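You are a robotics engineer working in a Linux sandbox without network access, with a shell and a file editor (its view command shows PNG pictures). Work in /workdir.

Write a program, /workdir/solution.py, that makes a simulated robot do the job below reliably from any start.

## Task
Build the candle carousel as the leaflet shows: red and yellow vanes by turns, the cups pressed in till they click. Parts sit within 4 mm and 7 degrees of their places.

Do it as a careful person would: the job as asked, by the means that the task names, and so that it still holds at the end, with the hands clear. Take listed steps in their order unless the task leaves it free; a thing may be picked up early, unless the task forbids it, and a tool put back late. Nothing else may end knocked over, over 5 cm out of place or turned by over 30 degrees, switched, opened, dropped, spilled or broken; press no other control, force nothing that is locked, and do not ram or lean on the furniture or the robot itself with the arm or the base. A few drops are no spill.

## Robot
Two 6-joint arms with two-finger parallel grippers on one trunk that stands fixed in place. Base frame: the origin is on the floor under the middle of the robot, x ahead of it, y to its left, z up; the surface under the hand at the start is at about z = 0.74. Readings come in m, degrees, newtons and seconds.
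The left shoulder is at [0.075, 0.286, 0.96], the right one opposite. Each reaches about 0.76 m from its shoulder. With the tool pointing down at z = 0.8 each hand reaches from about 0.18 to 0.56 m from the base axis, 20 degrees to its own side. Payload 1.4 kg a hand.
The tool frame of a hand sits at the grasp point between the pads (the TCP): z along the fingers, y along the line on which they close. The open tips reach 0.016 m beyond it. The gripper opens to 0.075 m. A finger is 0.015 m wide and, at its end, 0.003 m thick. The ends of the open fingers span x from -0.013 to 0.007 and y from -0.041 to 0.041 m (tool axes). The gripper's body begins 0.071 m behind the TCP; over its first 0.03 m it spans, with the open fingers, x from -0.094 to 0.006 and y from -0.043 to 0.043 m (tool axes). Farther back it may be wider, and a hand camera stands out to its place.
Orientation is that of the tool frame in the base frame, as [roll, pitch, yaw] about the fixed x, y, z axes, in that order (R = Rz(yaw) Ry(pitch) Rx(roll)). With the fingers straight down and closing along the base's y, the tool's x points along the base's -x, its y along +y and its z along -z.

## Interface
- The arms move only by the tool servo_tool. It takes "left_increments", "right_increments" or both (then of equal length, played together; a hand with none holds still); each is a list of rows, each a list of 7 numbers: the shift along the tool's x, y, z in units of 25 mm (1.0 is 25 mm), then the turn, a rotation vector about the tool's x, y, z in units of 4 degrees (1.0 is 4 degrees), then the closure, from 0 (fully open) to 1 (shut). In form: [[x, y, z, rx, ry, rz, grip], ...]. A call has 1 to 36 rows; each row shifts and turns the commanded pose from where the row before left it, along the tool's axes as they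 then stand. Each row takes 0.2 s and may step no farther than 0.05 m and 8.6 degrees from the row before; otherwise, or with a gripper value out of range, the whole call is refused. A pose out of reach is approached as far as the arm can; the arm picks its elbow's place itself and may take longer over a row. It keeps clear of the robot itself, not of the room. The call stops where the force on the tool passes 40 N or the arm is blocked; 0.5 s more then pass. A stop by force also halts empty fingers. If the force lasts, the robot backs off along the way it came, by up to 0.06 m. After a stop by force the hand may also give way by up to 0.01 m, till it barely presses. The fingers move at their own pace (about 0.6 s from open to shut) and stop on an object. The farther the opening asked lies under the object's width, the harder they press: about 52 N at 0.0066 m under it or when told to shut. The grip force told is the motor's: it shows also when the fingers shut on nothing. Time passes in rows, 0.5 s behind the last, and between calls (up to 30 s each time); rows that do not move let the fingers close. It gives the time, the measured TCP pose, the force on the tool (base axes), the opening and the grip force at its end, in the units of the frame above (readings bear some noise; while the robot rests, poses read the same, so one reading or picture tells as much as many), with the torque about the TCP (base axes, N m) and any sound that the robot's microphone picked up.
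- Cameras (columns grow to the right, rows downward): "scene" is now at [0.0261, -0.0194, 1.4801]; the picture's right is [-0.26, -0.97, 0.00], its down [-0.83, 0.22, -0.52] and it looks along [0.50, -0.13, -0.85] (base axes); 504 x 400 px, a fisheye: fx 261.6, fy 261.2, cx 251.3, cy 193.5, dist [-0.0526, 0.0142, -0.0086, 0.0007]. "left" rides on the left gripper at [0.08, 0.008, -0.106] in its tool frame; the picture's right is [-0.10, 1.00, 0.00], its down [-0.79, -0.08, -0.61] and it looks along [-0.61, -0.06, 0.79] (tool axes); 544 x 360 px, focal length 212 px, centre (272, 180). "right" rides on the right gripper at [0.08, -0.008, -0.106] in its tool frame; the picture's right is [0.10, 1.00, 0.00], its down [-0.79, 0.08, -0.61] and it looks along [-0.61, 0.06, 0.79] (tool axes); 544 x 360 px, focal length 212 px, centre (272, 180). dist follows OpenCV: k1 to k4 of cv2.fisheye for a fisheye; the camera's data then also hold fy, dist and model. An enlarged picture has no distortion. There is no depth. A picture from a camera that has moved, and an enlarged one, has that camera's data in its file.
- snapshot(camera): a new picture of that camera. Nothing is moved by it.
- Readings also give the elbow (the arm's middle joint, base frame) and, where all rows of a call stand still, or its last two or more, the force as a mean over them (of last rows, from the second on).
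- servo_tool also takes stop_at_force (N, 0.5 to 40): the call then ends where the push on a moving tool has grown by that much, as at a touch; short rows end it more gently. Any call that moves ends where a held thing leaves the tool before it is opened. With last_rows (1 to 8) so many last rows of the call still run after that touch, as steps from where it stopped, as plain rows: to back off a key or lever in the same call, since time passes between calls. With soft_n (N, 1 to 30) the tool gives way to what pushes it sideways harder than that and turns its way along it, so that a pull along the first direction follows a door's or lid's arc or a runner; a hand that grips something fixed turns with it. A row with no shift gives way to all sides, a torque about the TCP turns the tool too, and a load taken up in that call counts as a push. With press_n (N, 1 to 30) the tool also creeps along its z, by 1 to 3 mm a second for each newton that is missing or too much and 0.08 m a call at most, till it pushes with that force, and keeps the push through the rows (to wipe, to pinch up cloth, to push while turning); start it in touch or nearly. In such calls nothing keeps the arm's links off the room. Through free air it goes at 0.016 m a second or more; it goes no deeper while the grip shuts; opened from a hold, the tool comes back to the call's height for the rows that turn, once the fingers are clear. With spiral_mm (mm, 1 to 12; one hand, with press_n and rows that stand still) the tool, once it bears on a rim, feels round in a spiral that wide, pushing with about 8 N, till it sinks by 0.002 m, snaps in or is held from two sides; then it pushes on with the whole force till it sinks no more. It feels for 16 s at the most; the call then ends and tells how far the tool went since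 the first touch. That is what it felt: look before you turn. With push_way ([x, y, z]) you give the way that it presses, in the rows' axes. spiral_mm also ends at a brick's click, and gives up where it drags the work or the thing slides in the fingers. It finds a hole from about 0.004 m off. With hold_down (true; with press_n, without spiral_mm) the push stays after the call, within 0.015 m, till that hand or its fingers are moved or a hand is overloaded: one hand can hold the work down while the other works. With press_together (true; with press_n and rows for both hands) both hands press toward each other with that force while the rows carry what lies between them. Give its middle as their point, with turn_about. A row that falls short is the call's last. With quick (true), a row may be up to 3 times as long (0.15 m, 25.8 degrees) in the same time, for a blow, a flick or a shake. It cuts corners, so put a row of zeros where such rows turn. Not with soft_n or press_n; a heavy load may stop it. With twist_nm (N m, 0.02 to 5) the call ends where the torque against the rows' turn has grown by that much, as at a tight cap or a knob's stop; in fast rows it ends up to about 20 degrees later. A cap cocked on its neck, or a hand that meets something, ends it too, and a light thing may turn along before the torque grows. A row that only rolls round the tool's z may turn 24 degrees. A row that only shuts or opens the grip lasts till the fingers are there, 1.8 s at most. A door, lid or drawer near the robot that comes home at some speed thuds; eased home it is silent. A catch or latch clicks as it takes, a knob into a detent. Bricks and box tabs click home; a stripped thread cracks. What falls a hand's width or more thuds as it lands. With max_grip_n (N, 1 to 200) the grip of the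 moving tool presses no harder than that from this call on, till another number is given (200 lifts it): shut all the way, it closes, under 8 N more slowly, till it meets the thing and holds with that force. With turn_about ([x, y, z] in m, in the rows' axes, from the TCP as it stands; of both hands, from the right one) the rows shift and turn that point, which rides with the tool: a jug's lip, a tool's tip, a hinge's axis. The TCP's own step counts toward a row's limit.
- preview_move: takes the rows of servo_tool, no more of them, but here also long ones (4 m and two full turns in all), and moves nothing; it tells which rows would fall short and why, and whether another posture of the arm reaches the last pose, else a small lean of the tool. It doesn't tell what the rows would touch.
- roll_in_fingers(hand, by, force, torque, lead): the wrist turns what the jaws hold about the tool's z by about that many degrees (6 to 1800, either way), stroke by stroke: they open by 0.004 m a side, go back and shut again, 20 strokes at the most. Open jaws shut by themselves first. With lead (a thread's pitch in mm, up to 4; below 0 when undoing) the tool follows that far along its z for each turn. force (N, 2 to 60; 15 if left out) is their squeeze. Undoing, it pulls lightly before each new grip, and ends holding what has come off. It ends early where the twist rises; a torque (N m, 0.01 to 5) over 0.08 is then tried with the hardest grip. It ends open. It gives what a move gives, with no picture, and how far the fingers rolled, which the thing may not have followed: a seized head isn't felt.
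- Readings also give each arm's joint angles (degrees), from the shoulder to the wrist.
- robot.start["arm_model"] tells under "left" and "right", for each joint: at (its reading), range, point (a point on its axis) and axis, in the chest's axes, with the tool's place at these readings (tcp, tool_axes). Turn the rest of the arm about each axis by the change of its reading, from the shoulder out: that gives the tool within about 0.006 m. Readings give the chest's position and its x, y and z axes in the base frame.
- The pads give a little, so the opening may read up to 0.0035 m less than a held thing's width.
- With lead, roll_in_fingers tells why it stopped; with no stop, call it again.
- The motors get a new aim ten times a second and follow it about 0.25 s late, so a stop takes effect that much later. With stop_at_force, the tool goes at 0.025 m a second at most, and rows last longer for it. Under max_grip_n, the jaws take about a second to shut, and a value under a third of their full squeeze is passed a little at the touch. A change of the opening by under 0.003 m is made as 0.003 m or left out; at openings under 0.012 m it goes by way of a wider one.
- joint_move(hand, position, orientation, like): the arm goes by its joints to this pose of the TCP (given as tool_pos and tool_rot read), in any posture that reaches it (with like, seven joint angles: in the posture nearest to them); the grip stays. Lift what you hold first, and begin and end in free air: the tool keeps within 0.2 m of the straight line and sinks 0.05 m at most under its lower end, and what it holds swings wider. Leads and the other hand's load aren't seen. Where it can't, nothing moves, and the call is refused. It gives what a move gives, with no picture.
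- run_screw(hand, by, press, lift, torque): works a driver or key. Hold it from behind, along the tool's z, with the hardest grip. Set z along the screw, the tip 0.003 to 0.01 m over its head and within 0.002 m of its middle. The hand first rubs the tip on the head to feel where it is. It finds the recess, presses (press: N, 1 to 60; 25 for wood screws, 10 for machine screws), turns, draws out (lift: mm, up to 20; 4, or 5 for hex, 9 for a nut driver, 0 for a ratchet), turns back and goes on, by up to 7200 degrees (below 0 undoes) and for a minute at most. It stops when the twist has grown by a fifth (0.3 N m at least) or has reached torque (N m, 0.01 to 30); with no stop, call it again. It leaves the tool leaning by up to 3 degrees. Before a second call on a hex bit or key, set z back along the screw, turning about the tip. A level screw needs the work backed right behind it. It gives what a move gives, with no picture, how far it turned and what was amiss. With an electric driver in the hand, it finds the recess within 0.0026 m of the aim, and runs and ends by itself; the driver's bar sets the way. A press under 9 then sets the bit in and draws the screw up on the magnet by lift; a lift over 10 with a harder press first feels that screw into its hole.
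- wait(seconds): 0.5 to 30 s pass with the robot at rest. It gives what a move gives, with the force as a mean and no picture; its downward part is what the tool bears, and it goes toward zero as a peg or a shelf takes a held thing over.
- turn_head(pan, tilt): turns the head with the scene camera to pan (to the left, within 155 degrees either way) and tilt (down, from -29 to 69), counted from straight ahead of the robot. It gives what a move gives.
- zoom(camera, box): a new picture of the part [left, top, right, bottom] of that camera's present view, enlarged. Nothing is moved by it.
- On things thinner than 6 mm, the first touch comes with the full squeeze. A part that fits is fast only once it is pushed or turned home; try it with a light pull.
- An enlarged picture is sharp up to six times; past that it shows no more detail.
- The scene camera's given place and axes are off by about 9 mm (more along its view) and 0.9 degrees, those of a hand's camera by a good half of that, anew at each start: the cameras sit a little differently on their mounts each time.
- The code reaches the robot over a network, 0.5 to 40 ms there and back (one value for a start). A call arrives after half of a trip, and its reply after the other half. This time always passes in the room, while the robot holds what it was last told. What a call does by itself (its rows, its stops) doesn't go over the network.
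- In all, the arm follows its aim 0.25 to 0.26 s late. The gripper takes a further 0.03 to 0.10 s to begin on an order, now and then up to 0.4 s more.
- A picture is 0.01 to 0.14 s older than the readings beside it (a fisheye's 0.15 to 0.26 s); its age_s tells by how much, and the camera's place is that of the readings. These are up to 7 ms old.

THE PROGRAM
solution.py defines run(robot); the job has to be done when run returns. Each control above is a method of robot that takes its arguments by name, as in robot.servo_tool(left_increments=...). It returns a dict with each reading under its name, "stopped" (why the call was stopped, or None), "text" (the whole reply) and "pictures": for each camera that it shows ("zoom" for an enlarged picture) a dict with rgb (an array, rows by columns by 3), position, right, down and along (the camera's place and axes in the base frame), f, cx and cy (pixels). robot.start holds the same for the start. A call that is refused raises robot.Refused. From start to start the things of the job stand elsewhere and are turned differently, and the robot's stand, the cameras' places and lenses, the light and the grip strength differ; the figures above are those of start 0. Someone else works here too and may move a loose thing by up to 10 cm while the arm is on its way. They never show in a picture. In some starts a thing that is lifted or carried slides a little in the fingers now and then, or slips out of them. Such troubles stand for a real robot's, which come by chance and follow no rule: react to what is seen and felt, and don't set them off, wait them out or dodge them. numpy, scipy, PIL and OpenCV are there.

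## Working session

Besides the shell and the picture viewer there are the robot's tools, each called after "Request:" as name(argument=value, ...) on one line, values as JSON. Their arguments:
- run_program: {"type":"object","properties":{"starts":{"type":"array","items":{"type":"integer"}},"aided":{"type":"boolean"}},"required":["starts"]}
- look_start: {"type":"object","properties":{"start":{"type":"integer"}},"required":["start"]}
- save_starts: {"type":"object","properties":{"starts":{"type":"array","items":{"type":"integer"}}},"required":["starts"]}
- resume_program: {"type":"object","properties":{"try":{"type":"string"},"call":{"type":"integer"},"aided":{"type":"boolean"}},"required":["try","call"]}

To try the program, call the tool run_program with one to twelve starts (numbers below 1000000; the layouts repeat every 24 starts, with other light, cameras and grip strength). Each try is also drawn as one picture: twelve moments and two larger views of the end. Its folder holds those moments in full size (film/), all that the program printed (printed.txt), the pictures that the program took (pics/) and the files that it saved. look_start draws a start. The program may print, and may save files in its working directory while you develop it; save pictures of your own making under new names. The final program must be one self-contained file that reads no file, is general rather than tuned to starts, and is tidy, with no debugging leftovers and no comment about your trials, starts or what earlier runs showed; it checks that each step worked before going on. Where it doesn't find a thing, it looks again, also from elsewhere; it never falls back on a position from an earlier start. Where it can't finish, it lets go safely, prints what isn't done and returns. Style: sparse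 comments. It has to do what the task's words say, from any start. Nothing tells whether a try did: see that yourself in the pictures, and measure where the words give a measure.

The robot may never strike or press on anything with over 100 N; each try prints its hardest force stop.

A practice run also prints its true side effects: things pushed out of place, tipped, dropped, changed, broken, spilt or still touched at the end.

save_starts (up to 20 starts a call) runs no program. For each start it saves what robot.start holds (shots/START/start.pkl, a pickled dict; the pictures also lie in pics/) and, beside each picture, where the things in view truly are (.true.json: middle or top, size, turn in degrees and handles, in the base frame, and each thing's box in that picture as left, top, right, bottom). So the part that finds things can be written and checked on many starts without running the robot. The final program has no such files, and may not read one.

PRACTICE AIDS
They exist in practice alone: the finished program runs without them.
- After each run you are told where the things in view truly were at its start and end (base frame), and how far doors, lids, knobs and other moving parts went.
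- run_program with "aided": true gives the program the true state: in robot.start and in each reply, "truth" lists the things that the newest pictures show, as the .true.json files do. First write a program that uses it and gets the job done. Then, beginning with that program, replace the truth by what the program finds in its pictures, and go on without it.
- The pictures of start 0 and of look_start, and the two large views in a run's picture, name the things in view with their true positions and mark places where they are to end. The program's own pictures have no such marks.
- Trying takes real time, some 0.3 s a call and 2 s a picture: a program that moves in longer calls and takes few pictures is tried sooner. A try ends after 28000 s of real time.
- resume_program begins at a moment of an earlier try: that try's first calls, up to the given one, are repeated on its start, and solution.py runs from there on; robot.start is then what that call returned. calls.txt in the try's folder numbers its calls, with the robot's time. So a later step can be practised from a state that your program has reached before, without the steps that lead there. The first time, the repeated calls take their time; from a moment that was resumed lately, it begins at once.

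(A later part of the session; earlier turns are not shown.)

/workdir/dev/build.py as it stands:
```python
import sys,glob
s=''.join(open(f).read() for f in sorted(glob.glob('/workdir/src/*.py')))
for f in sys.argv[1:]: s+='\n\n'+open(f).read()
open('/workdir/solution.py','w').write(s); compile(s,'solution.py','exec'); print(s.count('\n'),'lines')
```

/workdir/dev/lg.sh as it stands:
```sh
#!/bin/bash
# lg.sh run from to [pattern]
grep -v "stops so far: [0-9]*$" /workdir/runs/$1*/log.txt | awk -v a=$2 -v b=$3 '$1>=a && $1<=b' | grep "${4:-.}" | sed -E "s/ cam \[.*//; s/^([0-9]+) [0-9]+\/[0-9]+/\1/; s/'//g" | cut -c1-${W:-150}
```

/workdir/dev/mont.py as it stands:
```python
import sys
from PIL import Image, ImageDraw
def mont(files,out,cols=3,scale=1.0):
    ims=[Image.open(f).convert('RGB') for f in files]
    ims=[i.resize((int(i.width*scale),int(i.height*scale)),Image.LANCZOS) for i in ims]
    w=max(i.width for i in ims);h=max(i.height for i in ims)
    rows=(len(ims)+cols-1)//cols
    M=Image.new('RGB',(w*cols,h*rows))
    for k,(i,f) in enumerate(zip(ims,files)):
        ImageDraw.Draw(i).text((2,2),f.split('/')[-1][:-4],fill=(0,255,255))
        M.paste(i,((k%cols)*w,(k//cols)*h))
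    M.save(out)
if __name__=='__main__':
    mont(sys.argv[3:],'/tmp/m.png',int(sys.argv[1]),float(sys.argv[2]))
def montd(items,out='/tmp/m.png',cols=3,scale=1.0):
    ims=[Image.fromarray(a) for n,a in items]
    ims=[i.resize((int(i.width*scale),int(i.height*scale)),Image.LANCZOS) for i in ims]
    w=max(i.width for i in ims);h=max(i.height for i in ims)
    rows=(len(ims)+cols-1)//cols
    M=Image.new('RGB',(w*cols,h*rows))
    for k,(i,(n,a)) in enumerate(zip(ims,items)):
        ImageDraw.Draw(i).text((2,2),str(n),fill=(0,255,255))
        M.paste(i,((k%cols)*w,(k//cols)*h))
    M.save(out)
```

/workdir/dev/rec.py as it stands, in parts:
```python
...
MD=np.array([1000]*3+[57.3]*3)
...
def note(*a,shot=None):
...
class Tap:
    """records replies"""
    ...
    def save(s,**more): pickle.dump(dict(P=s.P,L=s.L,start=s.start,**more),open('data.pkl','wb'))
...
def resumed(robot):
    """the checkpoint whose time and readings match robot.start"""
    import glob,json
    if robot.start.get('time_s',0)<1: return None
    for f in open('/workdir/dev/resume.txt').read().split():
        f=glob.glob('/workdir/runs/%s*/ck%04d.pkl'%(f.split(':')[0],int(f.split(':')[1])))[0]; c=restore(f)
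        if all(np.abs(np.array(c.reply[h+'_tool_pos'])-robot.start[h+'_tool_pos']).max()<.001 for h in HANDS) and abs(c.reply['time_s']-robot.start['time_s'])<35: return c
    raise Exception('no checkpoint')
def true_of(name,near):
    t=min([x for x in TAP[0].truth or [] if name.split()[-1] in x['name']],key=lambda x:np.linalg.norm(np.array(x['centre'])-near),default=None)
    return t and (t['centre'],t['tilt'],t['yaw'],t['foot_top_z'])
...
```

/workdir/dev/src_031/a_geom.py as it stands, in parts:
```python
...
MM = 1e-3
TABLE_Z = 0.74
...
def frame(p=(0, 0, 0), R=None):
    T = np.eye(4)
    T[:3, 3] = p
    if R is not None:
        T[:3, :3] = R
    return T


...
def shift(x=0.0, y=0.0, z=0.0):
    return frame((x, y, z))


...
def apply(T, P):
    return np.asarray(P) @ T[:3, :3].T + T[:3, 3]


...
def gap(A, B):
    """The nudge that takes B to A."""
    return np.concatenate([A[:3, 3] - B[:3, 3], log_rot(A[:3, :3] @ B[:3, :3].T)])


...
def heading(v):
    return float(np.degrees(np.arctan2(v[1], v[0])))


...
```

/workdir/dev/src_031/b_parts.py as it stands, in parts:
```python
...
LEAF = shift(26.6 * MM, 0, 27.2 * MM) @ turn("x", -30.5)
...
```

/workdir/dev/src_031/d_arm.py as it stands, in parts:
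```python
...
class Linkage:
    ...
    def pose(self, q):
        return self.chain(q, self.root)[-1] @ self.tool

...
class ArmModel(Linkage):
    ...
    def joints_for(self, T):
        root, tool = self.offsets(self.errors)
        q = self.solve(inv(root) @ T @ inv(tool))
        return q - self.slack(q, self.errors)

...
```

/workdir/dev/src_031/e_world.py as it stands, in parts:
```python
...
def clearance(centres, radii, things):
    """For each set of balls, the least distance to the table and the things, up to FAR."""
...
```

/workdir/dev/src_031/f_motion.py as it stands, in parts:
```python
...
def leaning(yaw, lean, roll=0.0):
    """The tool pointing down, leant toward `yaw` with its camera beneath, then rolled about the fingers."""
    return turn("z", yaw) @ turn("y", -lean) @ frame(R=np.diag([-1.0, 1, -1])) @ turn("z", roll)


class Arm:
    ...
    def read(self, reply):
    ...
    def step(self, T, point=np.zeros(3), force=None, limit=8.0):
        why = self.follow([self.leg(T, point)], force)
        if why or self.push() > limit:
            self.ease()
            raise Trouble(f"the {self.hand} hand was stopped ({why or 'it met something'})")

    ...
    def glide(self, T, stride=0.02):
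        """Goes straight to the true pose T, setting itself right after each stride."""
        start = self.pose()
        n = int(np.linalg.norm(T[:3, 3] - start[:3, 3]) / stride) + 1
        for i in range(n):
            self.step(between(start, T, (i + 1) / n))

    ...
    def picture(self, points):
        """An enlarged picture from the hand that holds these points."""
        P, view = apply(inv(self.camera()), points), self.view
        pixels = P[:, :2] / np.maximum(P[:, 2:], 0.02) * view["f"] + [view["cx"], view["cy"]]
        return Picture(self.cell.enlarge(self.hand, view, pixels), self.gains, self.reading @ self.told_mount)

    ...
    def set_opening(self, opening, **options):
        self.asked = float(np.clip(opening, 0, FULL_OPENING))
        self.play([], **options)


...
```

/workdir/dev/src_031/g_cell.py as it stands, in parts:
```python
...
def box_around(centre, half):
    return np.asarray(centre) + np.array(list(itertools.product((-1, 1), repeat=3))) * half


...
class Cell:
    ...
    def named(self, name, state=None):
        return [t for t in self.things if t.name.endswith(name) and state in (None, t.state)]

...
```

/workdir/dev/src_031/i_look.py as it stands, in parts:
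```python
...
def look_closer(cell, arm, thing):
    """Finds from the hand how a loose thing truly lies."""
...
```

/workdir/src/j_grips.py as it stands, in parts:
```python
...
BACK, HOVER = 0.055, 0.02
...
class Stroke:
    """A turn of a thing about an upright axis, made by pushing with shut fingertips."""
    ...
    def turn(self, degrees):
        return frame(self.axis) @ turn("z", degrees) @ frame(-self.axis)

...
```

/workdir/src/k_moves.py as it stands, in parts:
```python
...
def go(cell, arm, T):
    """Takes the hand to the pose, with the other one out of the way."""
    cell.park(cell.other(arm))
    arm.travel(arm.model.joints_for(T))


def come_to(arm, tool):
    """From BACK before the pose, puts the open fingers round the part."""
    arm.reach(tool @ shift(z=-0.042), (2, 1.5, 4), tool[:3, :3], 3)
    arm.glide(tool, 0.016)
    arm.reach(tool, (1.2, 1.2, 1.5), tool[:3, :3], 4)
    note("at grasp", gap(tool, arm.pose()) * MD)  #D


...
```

Request:
resume_program(try="031_start67", call=1069, aided=true)

```text
start 67: the program ran to its end; ended at 1706 s after 29 calls; force stops 0; side effects: none; picture: runs/037_start67/film.png
truly, at the start (base frame, m): carousel base middle [0.541, -0.013, 0.789], turned -31.0 degrees; carousel turntable middle [0.372, -0.475, 0.836], turned 166.0 degrees; peg pumpkin middle [0.497, -0.528, 0.765], turned 36.0 degrees; slim candle middle [0.472, 0.371, 0.787], turned -89.0 degrees; peg pumpkin middle [0.325, -0.157, 0.765], turned 112.0 degrees; slim candle middle [0.474, 0.296, 0.787], turned -89.0 degrees; peg pumpkin middle [0.369, -0.363, 0.765], turned 66.0 degrees; slim candle middle [0.475, 0.221, 0.787], turned -89.0 degrees; fan hub middle [0.362, -0.233, 0.764], turned 8.0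 degrees; red leaf vane middle [0.589, 0.452, 0.747], turned 3.0 degrees; yellow leaf vane middle [0.582, 0.223, 0.767], turned 2.0 degrees; red leaf vane middle [0.58, 0.298, 0.767], turned 2.0 degrees; yellow leaf vane middle [0.619, -0.225, 0.766], turned 0.0 degrees; red leaf vane middle [0.619, -0.3, 0.766], turned 0.0 degrees; yellow leaf vane middle [0.813, -0.343, 0.747], turned -141.0 degrees; candle cup middle [0.355, 0.396, 0.757], turned 77.0 degrees
truly, at the end (base frame, m): carousel base middle [0.541, -0.013, 0.789], turned -31.0 degrees; carousel turntable middle [0.541, -0.013, 0.862], turned -144.0 degrees; peg pumpkin middle [0.5, -0.018, 0.793], turned 83.0 degrees; slim candle middle [0.492, -0.096, 0.808], turned -101.0 degrees; peg pumpkin middle [0.565, -0.046, 0.793], turned 118.0 degrees; slim candle middle [0.493, 0.071, 0.808], turned -100.0 degrees; fan hub middle [0.541, -0.013, 0.965], turned 160.0 degrees; red leaf vane middle [0.598, 0.034, 0.963], turned 40.0 degrees; yellow leaf vane middle [0.484, -0.06, 0.963], turned -140.0 degrees; red leaf vane middle [0.553, -0.086, 0.963], turned -80.0 degrees; yellow leaf vane middle [0.61, -0.039, 0.963], turned -20.0 degrees; red leaf vane middle [0.472, 0.013, 0.963], turned 160.0 degrees; yellow leaf vane middle [0.811, -0.312, 0.748], turned -166.0 degrees; candle cup middle [0.492, -0.096, 0.766], turned 93.0 degrees; candle cup middle [0.493, 0.07, 0.766], turned -99.0 degrees
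```

```bash
cd /workdir; W=220 dev/lg.sh 037 0 5000
```

```text
1071 closer yellow vane 0.76 [-7.3 -16.3 -3.5 0.6 1.3 0.9]
1071 q [-11.8 85.4 -45.6 -110.5 4.2 -80.3] [0.00]
1081 at grasp [2.5 -0.4 5.0 -0.2 -1.0 0.1]
1081 T ([0.813, -0.343, 0.747], 42, -141.0, [0.706, 0.787])
1082 T ([0.814, -0.335, 0.747], 43, -144.0, [0.707, 0.787]) [2.0 0.9 5.2 -0.2 -0.6 0.2]
1083 T ([0.812, -0.33, 0.747], 42, -150.0, [0.706, 0.787]) [777.3 -392.1 747.6] [0.1 2.0 2.4 -0.2 -0.3 -0.1] [1.9 -0.5 -1.0]
1084 T ([0.811, -0.322, 0.748], 53, -155.0, [0.712, 0.784]) [762.1 -376.3 748.8] [0.4 -0.3 1.2 0.1 -0.1 0.0] [1.7 -0.7 -2.0]
1085 T ([0.81, -0.316, 0.748], 53, -163.0, [0.712, 0.784]) [748.2 -359.0 749.8] [2.5 -1.1 0.2 -0.1 -0.0 -0.0] [1.6 -1.2 -1.2]
1086 T ([0.811, -0.312, 0.748], 53, -166.0, [0.712, 0.784]) [741.3 -340.0 747.9] [1.5 -1.6 2.1 0.0 0.0 0.0] [-0.50 -0.20 0.10]
1087 T ([0.811, -0.312, 0.748], 53, -166.0, [0.712, 0.784]) [738.2 -319.8 750.9] [1.0 -1.8 -0.8 -0.1 0.2 -0.2] [1.5 -0.4 -1.4]
1088 T ([0.811, -0.312, 0.748], 53, -166.0, [0.712, 0.784]) [738.4 -301.7 748.9] [1.4 0.2 1.1 0.1 -0.3 0.3] [-1.3 0.0 0.8]
1091 END ([0.811, -0.312, 0.748], 53, -166.0, [0.712, 0.784])
1096 carousel [0.77 0.65 0.68 0.64 0.00 0.70 0.69 0.60 0.78 0.52 0.67 0.60 0.84 0.74 0.85 0.85 0.83] [0.54 -0.02] [-0.9, -174.2, 159.4]
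1096 seated? yellow vane 0.09 189
1098 CHECKPOINT 1098 
```

```bash
cd /workdir/dev; cat > x_trail.py <<'E'
SKIP=()
def run(robot):
    robot=Tap(robot); c=resumed(robot); a=c.arms[1]; thing=c.named('yellow vane','loose')[0]
    exec(open('/workdir/dev/par.txt').read(),globals())
    tr=lambda:true_of('yellow vane',np.array([.8,-.34,.75]))
    def tool(P,op=OP): return frame([P[0],P[1],TABLE_Z+H*MM])@leaning(heading(P-a.model.root[:3,3]),LEAN,ROLL)@shift(0.0068*(ROLL<89)*-1,op/2+.0033,-.016)
    k=[0]
    def pic():
        p=a.picture(box_around(apply(a.pose(),[0,0,.02]),[.04]*3)); k[0]+=1
        cv2.imwrite('p%d.jpg'%k[0],np.clip(p.rgb,0,255).astype(np.uint8)[...,::-1])
    try:
        a.asked=OP
        go(c,a,shift(z=.01)@tool(apply(thing.pose@LEAF,np.array([X0+8,36,0])*MM))@shift(z=-BACK))
        look_closer(c,a,thing)
        leaf=thing.pose@LEAF; P0,P1=apply(leaf,np.array([[X0+8,33,0],[X0,Y1,0]])*MM)
        pivot=apply(thing.pose,np.array((3,0,8))*MM); st=Stroke(thing,pivot,-DEG)
        note('q',a.model.joints_for(tool(P0)),a.clearance(a.model.joints_for(tool(P0)),OP)*1000)
        come_to(a,tool(P0)); note('T',tr())
        a.step(tool(P1)); note('T',tr(),gap(tool(P1),a.pose())*MD,a.q); pic()
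        for f in np.linspace(0,1,int(DEG/10)+1)[1:]:
            P=apply(st.turn(f*st.degrees),P1); T=tool(P); a.step(T); note('T',tr(),P*1000,gap(T,a.pose())*MD,a.force,a.q[2])
        pic()
        for op in np.linspace(OP,0.008,STAGES+1)[1:]:
            a.set_opening(op); a.step(tool(P,op)); note('C',a.opening/MM,tr(),gap(tool(P,op),a.pose())*MD,a.force)
        pic()
        a.set_opening(0,max_grip_n=GRIP); note('pinched',a.opening/MM,tr(),a.force); pic()
        if a.opening>.0007:
            a.glide(shift(-.1,0,.005)@a.pose()); note('pulled',a.opening/MM,tr(),a.force); pic()
        a.set_opening(.016)
        a.glide(a.pose()@shift(z=-BACK)); note('END',tr())
    except Trouble as e: note('TROUBLE',e)
    finally: robot.save()
E
echo "H=1;LEAN=60;ROLL=90;X0=56;Y1=14;DEG=60;OP=.04;STAGES=4;GRIP=10" > par.txt; cd ..; python3 dev/build.py dev/rec.py dev/x_trail.py
```

```text
3051 lines
```

Request:
resume_program(try="031_start67", call=1069, aided=true)

```text
start 67: the program ran to its end; ended at 1707 s after 36 calls; force stops 0; side effects: none; picture: runs/038_start67/film.png
truly, at the start (base frame, m): carousel base middle [0.541, -0.013, 0.789], turned -31.0 degrees; carousel turntable middle [0.372, -0.475, 0.836], turned 166.0 degrees; peg pumpkin middle [0.497, -0.528, 0.765], turned 36.0 degrees; slim candle middle [0.472, 0.371, 0.787], turned -89.0 degrees; peg pumpkin middle [0.325, -0.157, 0.765], turned 112.0 degrees; slim candle middle [0.474, 0.296, 0.787], turned -89.0 degrees; peg pumpkin middle [0.369, -0.363, 0.765], turned 66.0 degrees; slim candle middle [0.475, 0.221, 0.787], turned -89.0 degrees; fan hub middle [0.362, -0.233, 0.764], turned 8.0 degrees; red leaf vane middle [0.589, 0.452, 0.747], turned 3.0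 degrees; yellow leaf vane middle [0.582, 0.223, 0.767], turned 2.0 degrees; red leaf vane middle [0.58, 0.298, 0.767], turned 2.0 degrees; yellow leaf vane middle [0.619, -0.225, 0.766], turned 0.0 degrees; red leaf vane middle [0.619, -0.3, 0.766], turned 0.0 degrees; yellow leaf vane middle [0.813, -0.343, 0.747], turned -141.0 degrees; candle cup middle [0.355, 0.396, 0.757], turned 77.0 degrees
truly, at the end (base frame, m): carousel base middle [0.541, -0.013, 0.789], turned -31.0 degrees; carousel turntable middle [0.541, -0.013, 0.862], turned -144.0 degrees; peg pumpkin middle [0.5, -0.018, 0.793], turned 83.0 degrees; slim candle middle [0.492, -0.096, 0.808], turned -101.0 degrees; peg pumpkin middle [0.565, -0.046, 0.793], turned 118.0 degrees; slim candle middle [0.493, 0.071, 0.808], turned -100.0 degrees; fan hub middle [0.541, -0.013, 0.965], turned 160.0 degrees; red leaf vane middle [0.598, 0.034, 0.963], turned 40.0 degrees; yellow leaf vane middle [0.484, -0.06, 0.963], turned -140.0 degrees; red leaf vane middle [0.553, -0.086, 0.963], turned -80.0 degrees; yellow leaf vane middle [0.61, -0.039, 0.963], turned -20.0 degrees; red leaf vane middle [0.472, 0.013, 0.963], turned 160.0 degrees; yellow leaf vane middle [0.825, -0.285, 0.748], turned 159.0 degrees; candle cup middle [0.492, -0.096, 0.766], turned 93.0 degrees; candle cup middle [0.493, 0.07, 0.766], turned -99.0 degrees; pumpkin rack middle [0.543, -0.3, 0.751], turned -91.0 degrees
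```

```bash
cd /workdir; W=220 dev/lg.sh 038 0 5000; python3 dev/mont.py 3 0.8 runs/038*/p?.jpg
```

```text
1071 closer yellow vane 0.81 [-7.9 -17.0 -2.1 0.8 1.1 0.8]
1071 q [-11.9 86.5 -53.8 -98.4 4.0 -94.9] [1.5]
1081 at grasp [1.8 1.2 3.8 -0.2 0.6 0.5]
1081 T ([0.813, -0.343, 0.747], 42, -141.0, [0.706, 0.787])
1082 T ([0.813, -0.338, 0.747], 43, -144.0, [0.706, 0.787]) [2.1 9.0 3.6 0.1 -0.7 1.1] [-11.1 82.9 -45.9 -101.9 3.5 -95.0]
1084 T ([0.814, -0.323, 0.747], 42, -158.0, [0.706, 0.787]) [782.4 -382.1 749.1] [0.6 -2.2 3.4 0.1 -0.5 -0.2] [2.5 -2.1 -0.7] -38.30
1085 T ([0.813, -0.316, 0.747], 45, -163.0, [0.708, 0.787]) [776.6 -369.2 749.1] [1.2 -1.0 3.6 0.0 -0.3 -0.0] [1.8 -1.2 -0.9] -33.02
1086 T ([0.814, -0.309, 0.748], 53, -168.0, [0.712, 0.784]) [773.0 -355.4 749.1] [2.9 -3.8 3.2 0.1 -0.5 -0.4] [2.0 -0.9 -0.1] -29.25
1087 T ([0.815, -0.303, 0.748], 53, -176.0, [0.712, 0.784]) [772.0 -341.3 749.1] [1.9 -4.0 4.1 -0.1 -0.2 -0.3] [-0.20 -0.40 -0.50] -28.51
1088 T ([0.817, -0.296, 0.749], 58, 176.0, [0.717, 0.782]) [773.3 -327.2 749.1] [0.8 -3.6 0.4 -0.1 -0.2 -0.5] [1.7 -0.1 0.1] -29.31
1089 T ([0.819, -0.29, 0.751], 63, 171.0, [0.722, 0.779]) [777.2 -313.5 749.1] [1.3 -2.8 -0.2 0.2 -0.6 -0.0] [-4.2 0.5 1.2] -31.06
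1092 C 31.90 ([0.82, -0.29, 0.752], 66, 171.0, [0.722, 0.781]) [-0.4 -3.6 -3.2 -0.1 -0.7 -0.4] [-0.50 0.60 0.10]
1094 C 24.10 ([0.818, -0.291, 0.75], 60, 170.0, [0.719, 0.781]) [1.5 -1.9 2.1 -0.1 -0.8 -0.3] [-0.40 -0.10 0.90]
1096 C 17.00 ([0.82, -0.288, 0.749], 57, 165.0, [0.715, 0.783]) [-0.7 -2.0 -1.6 0.0 -0.2 -0.4] [-0.60 0.20 -0.50]
1098 C 8.10 ([0.825, -0.285, 0.748], 53, 159.0, [0.712, 0.784]) [-0.7 -1.8 -0.8 -0.1 -0.1 -0.7] [-0.4 1.2 0.3]
1100 pinched 0.30 ([0.825, -0.285, 0.748], 53, 159.0, [0.712, 0.784]) [1.00 -0.70 0.90]
1105 END ([0.825, -0.285, 0.748], 53, 159.0, [0.712, 0.784])
```

View /tmp/m.png

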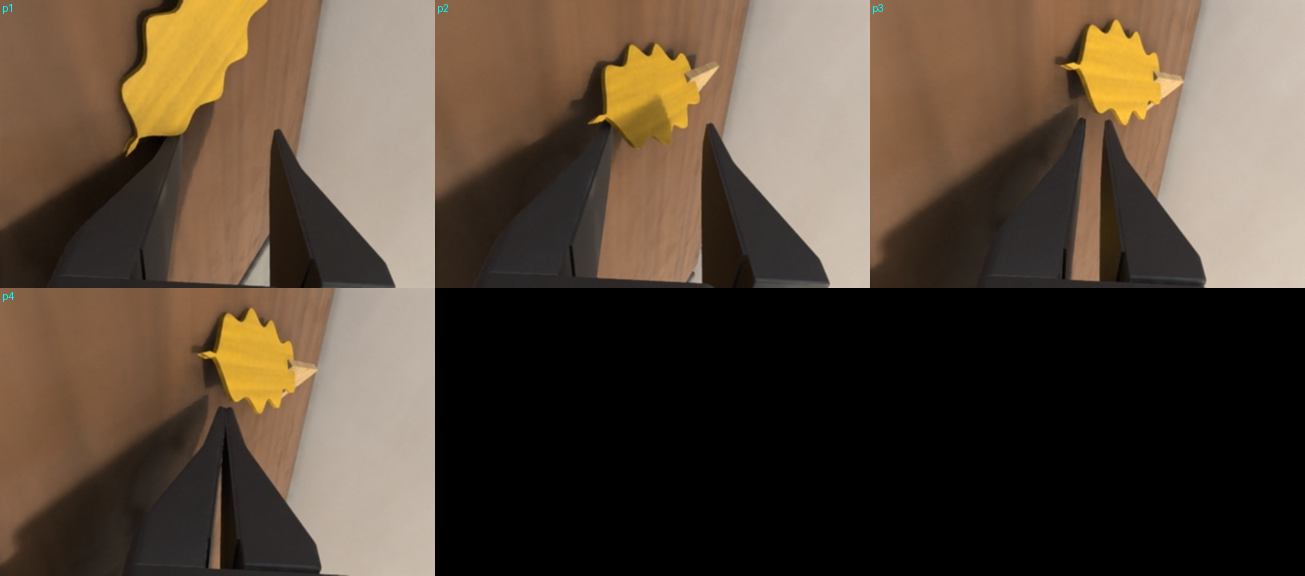

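```bash
cd /workdir && ls && ls dev | head -100 && wc -l src/*.py && cat dev/build.py && cat dev/x_main.py
```

```text
dev
pics
runs
shots
solution.py
src
start0
a_.py
basic.py
build.py
calib.py
campose.pkl
close.py
e1.py
e2.py
e_tmp.py
ed.py
fake.py
fit_base.py
fit_boards.py
fit_close.py
fit_finger.py
fit_finger2.py
fit_k.py
fit_kin.py
fit_lathes.py
fit_vane.py
fit_vane0.py
fit_vane2.py
hdr.py
kin.py
lg.sh
mont.py
par.txt
picrobot.py
plot.py
rec.py
replay.py
resume.txt
show.py
skip.txt
src_023
src_026
src_028
src_031
stats.py
steps.txt
t1.py
t_bad.py
t_block.py
t_calls.py
t_ck.py
t_col.py
t_dbg.py
t_fake.py
t_far.py
t_farv.py
t_fetch.py
t_fetch2.py
t_find.py
t_fits.py
t_fs.py
t_hub.py
t_lag.py
t_lag2.py
t_lag3.py
t_lead.py
t_lift.py
t_list.py
t_look.py
t_map.py
t_obs.py
t_obs2.py
t_path.py
t_plan.py
t_q3.py
t_reach.py
t_rest.py
t_review.py
t_route.py
t_sag.py
t_seq.py
t_slew.py
t_slew2.py
t_stat.py
t_take.py
t_takes.py
t_tint.py
t_why.py
tools.py
vane_par.pkl
view_balls.py
view_hand.py
world.py
x_cal.py
x_close.py
x_drag.py
x_draw.py
x_fetch.py
x_main.py
x_one.py
x_prev.py
x_sing.py
x_slew.py
x_step.py
x_survey.py
x_trail.py
   304 src/a_geom.py
   128 src/b_parts.py
   224 src/c_fit.py
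   131 src/d_arm.py
   162 src/e_world.py
   290 src/f_motion.py
   118 src/g_cell.py
   397 src/h_find.py
   236 src/i_look.py
   463 src/j_grips.py
   328 src/k_moves.py
   152 src/l_job.py
  2933 total
import sys,glob
s=''.join(open(f).read() for f in sorted(glob.glob('/workdir/src/*.py')))
for f in sys.argv[1:]: s+='\n\n'+open(f).read()
open('/workdir/solution.py','w').write(s); compile(s,'solution.py','exec'); print(s.count('\n'),'lines')
SKIP=()
def run(robot):
    global SKIP
    robot=Tap(robot); c=resumed(robot); t0=time.process_time()
    SKIP=open('/workdir/dev/skip.txt').read().split()
    try:
        try:
            if not c:
                c=Cell(robot); persist(get_ready,c)
            build(c)
        except Trouble as e: print('GAVE UP',e); note('TROUBLE final',e)
        finish(c)
        print({k:len(c.named(k,'set')) for k in KINDS},'cpu %d'%(time.process_time()-t0))
    finally: robot.save()
```

```bash
cd /workdir && cat src/l_job.py
```

```text
# ---------------------------------------------------------------- the job

PATIENCE, AWKWARD = 20, 2.1


class Impasse(Trouble):
    """A trouble that trying again is unlikely to mend."""


def advance(cell, kind):
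    """Does the next thing toward fitting a part of that kind."""
    if not cell.named(kind.name, "held"):
        if not free_sockets(cell, kind):
            raise Impasse(f"there is no place for the {kind.name}")
        if not cell.named(kind.name, "loose"):
            look_around(cell, kind)
    things = cell.named(kind.name, "held") or cell.named(kind.name, "loose")
    if not things:
        raise Impasse(f"no {kind.name} is to be seen")
    route = best_route(cell, things, free_sockets(cell, kind))
    if kind.family == "vane" and (not route.start or route.start.cost > AWKWARD):
        for thing in things:
            stance = thing.state == "loose" and not thing.holder and best_slew(cell, thing)
            if stance:
                note("SLEW", thing.middle(), heading(thing.pose[:, 0]), stance.arm.hand, stance.cost, stance.target[0].degrees, stance.target[1], route.start and route.start.cost)  #D
                with attempt(stance):
                    return slew(cell, stance)
    if not route.start:
        for arm in cell.arms:
            if arm.load:
                return lay_down(cell, low_stop(cell, arm))
        for thing in things:
            stance = kind.family == "vane" and thing.state == "loose" and thing.middle()[0] > 0.62 and best_fetch(cell, thing)
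            if stance:
                note("FETCH", thing.middle(), heading(thing.pose[:, 0]), stance.target[2])  #D
                with attempt(stance):
                    return fetch(cell, stance)
        raise Impasse(f"there is no way to bring the {kind.name} to its place")
    start, end = route.start, route.end or route.stop  #D
    note("ROUTE", kind.name, route.cost, things[0].state, start.arm.hand, start.cost, inv(start.hold)[:3, 3] / MM, "meet" if route.meeting else "stop" if route.stop else "", end.arm.hand, end.cost, end.crank, "lean", angle(start.tool[:3, 2], -UP), angle(end.tool[:3, 2], -UP))  #D
    if route.end and route.end.crank:
        crank(cell, kind.family, route.end.crank)
    elif things[0].state == "loose":
        with attempt(route.start):
            take(cell, route.start)
    elif route.meeting:
        with attempt(*route.meeting):
            hand_over(cell, *route.meeting)
    elif route.stop:
        with attempt(route.stop):
            lay_down(cell, route.stop)
    else:
        with attempt(route.end):
            fit(cell, route.end)
        review(cell)


def recover(cell):
    """Backs the hands off, finds out what they still hold, and looks at the table afresh."""
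    for arm in sorted(cell.arms, key=lambda arm: arm.load is not None):
        with contextlib.suppress(Trouble):
            if arm.load and not arm.holding():
                cell.forget(arm.load)
                arm.load = None
            if not arm.load and arm.asked < arm.opening - 0.001:
                arm.set_opening(arm.opening + SPARES[1])
            arm.retreat()
        if arm.load:
            try:
                look_at_load(cell, arm)
            except Trouble:
                cell.forget(arm.load)
                arm.load = None
                arm.set_opening(arm.opening + SPARES[1])
    review(cell)


def undone(cell):
    kinds = KINDS.values()
    kinds = [kind for kind in kinds if kind.family not in SKIP]  #D
    return [kind for kind in kinds if len(cell.named(kind.name, "set")) < kind.count]


def empty_hands(cell):
    """Lays down whatever is still held."""
    for arm in cell.arms:
        for _ in range(2):
            with contextlib.suppress(Trouble):
                arm.retreat()
                if arm.load:
                    lay_down(cell, best_route(cell, [arm.load], []).stop or low_stop(cell, arm))


def persist(step, cell):
    for chances_left in (2, 1, 0):
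        try:
            return step(cell)
        except Trouble as trouble:
            note("TROUBLE again", trouble)  #D
            if not chances_left:
                raise


def build(cell):
    """Fits the parts in the leaflet's order; a kind that makes no headway for long is left out."""
    effort = collections.Counter()
    while True:
        tasks = {kind: (kind, len(cell.named(kind.name, "set"))) for kind in KINDS.values()}
        kinds = [t.kind for t in cell.named("", "held")] or [k for k in undone(cell) if effort[tasks[k]] < PATIENCE]
        if not kinds or effort[tasks[kinds[0]]] > PATIENCE:
            return
        task = tasks[kinds[0]]
        effort[task] += 1
        try:
            checkpoint(cell)  #D
            if effort[task] > PATIENCE:
                empty_hands(cell)
            else:
                advance(cell, kinds[0])
        except Trouble as trouble:
            print(trouble)
            note("TROUBLE", trouble)  #D
            if isinstance(trouble, Impasse):
                effort[task] = min(effort[task] + 4, PATIENCE)
            persist(recover, cell)


def finish(cell):
    empty_hands(cell)
    for arm in cell.arms:
        with contextlib.suppress(Trouble):
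            cell.park(arm)


def get_ready(cell):
    review(cell)
    for arm in cell.arms:
        calibrate(cell, arm)


def run(robot):
    cell = Cell(robot)
    try:
        persist(get_ready, cell)
        build(cell)
    except Trouble as trouble:
        print(trouble)
    finish(cell)
    missing = [f"{kind.count - len(cell.named(kind.name, 'set'))} x {kind.name}" for kind in undone(cell)]
    print("Not fitted: " + ", ".join(missing) if missing else "The carousel is built.")
```

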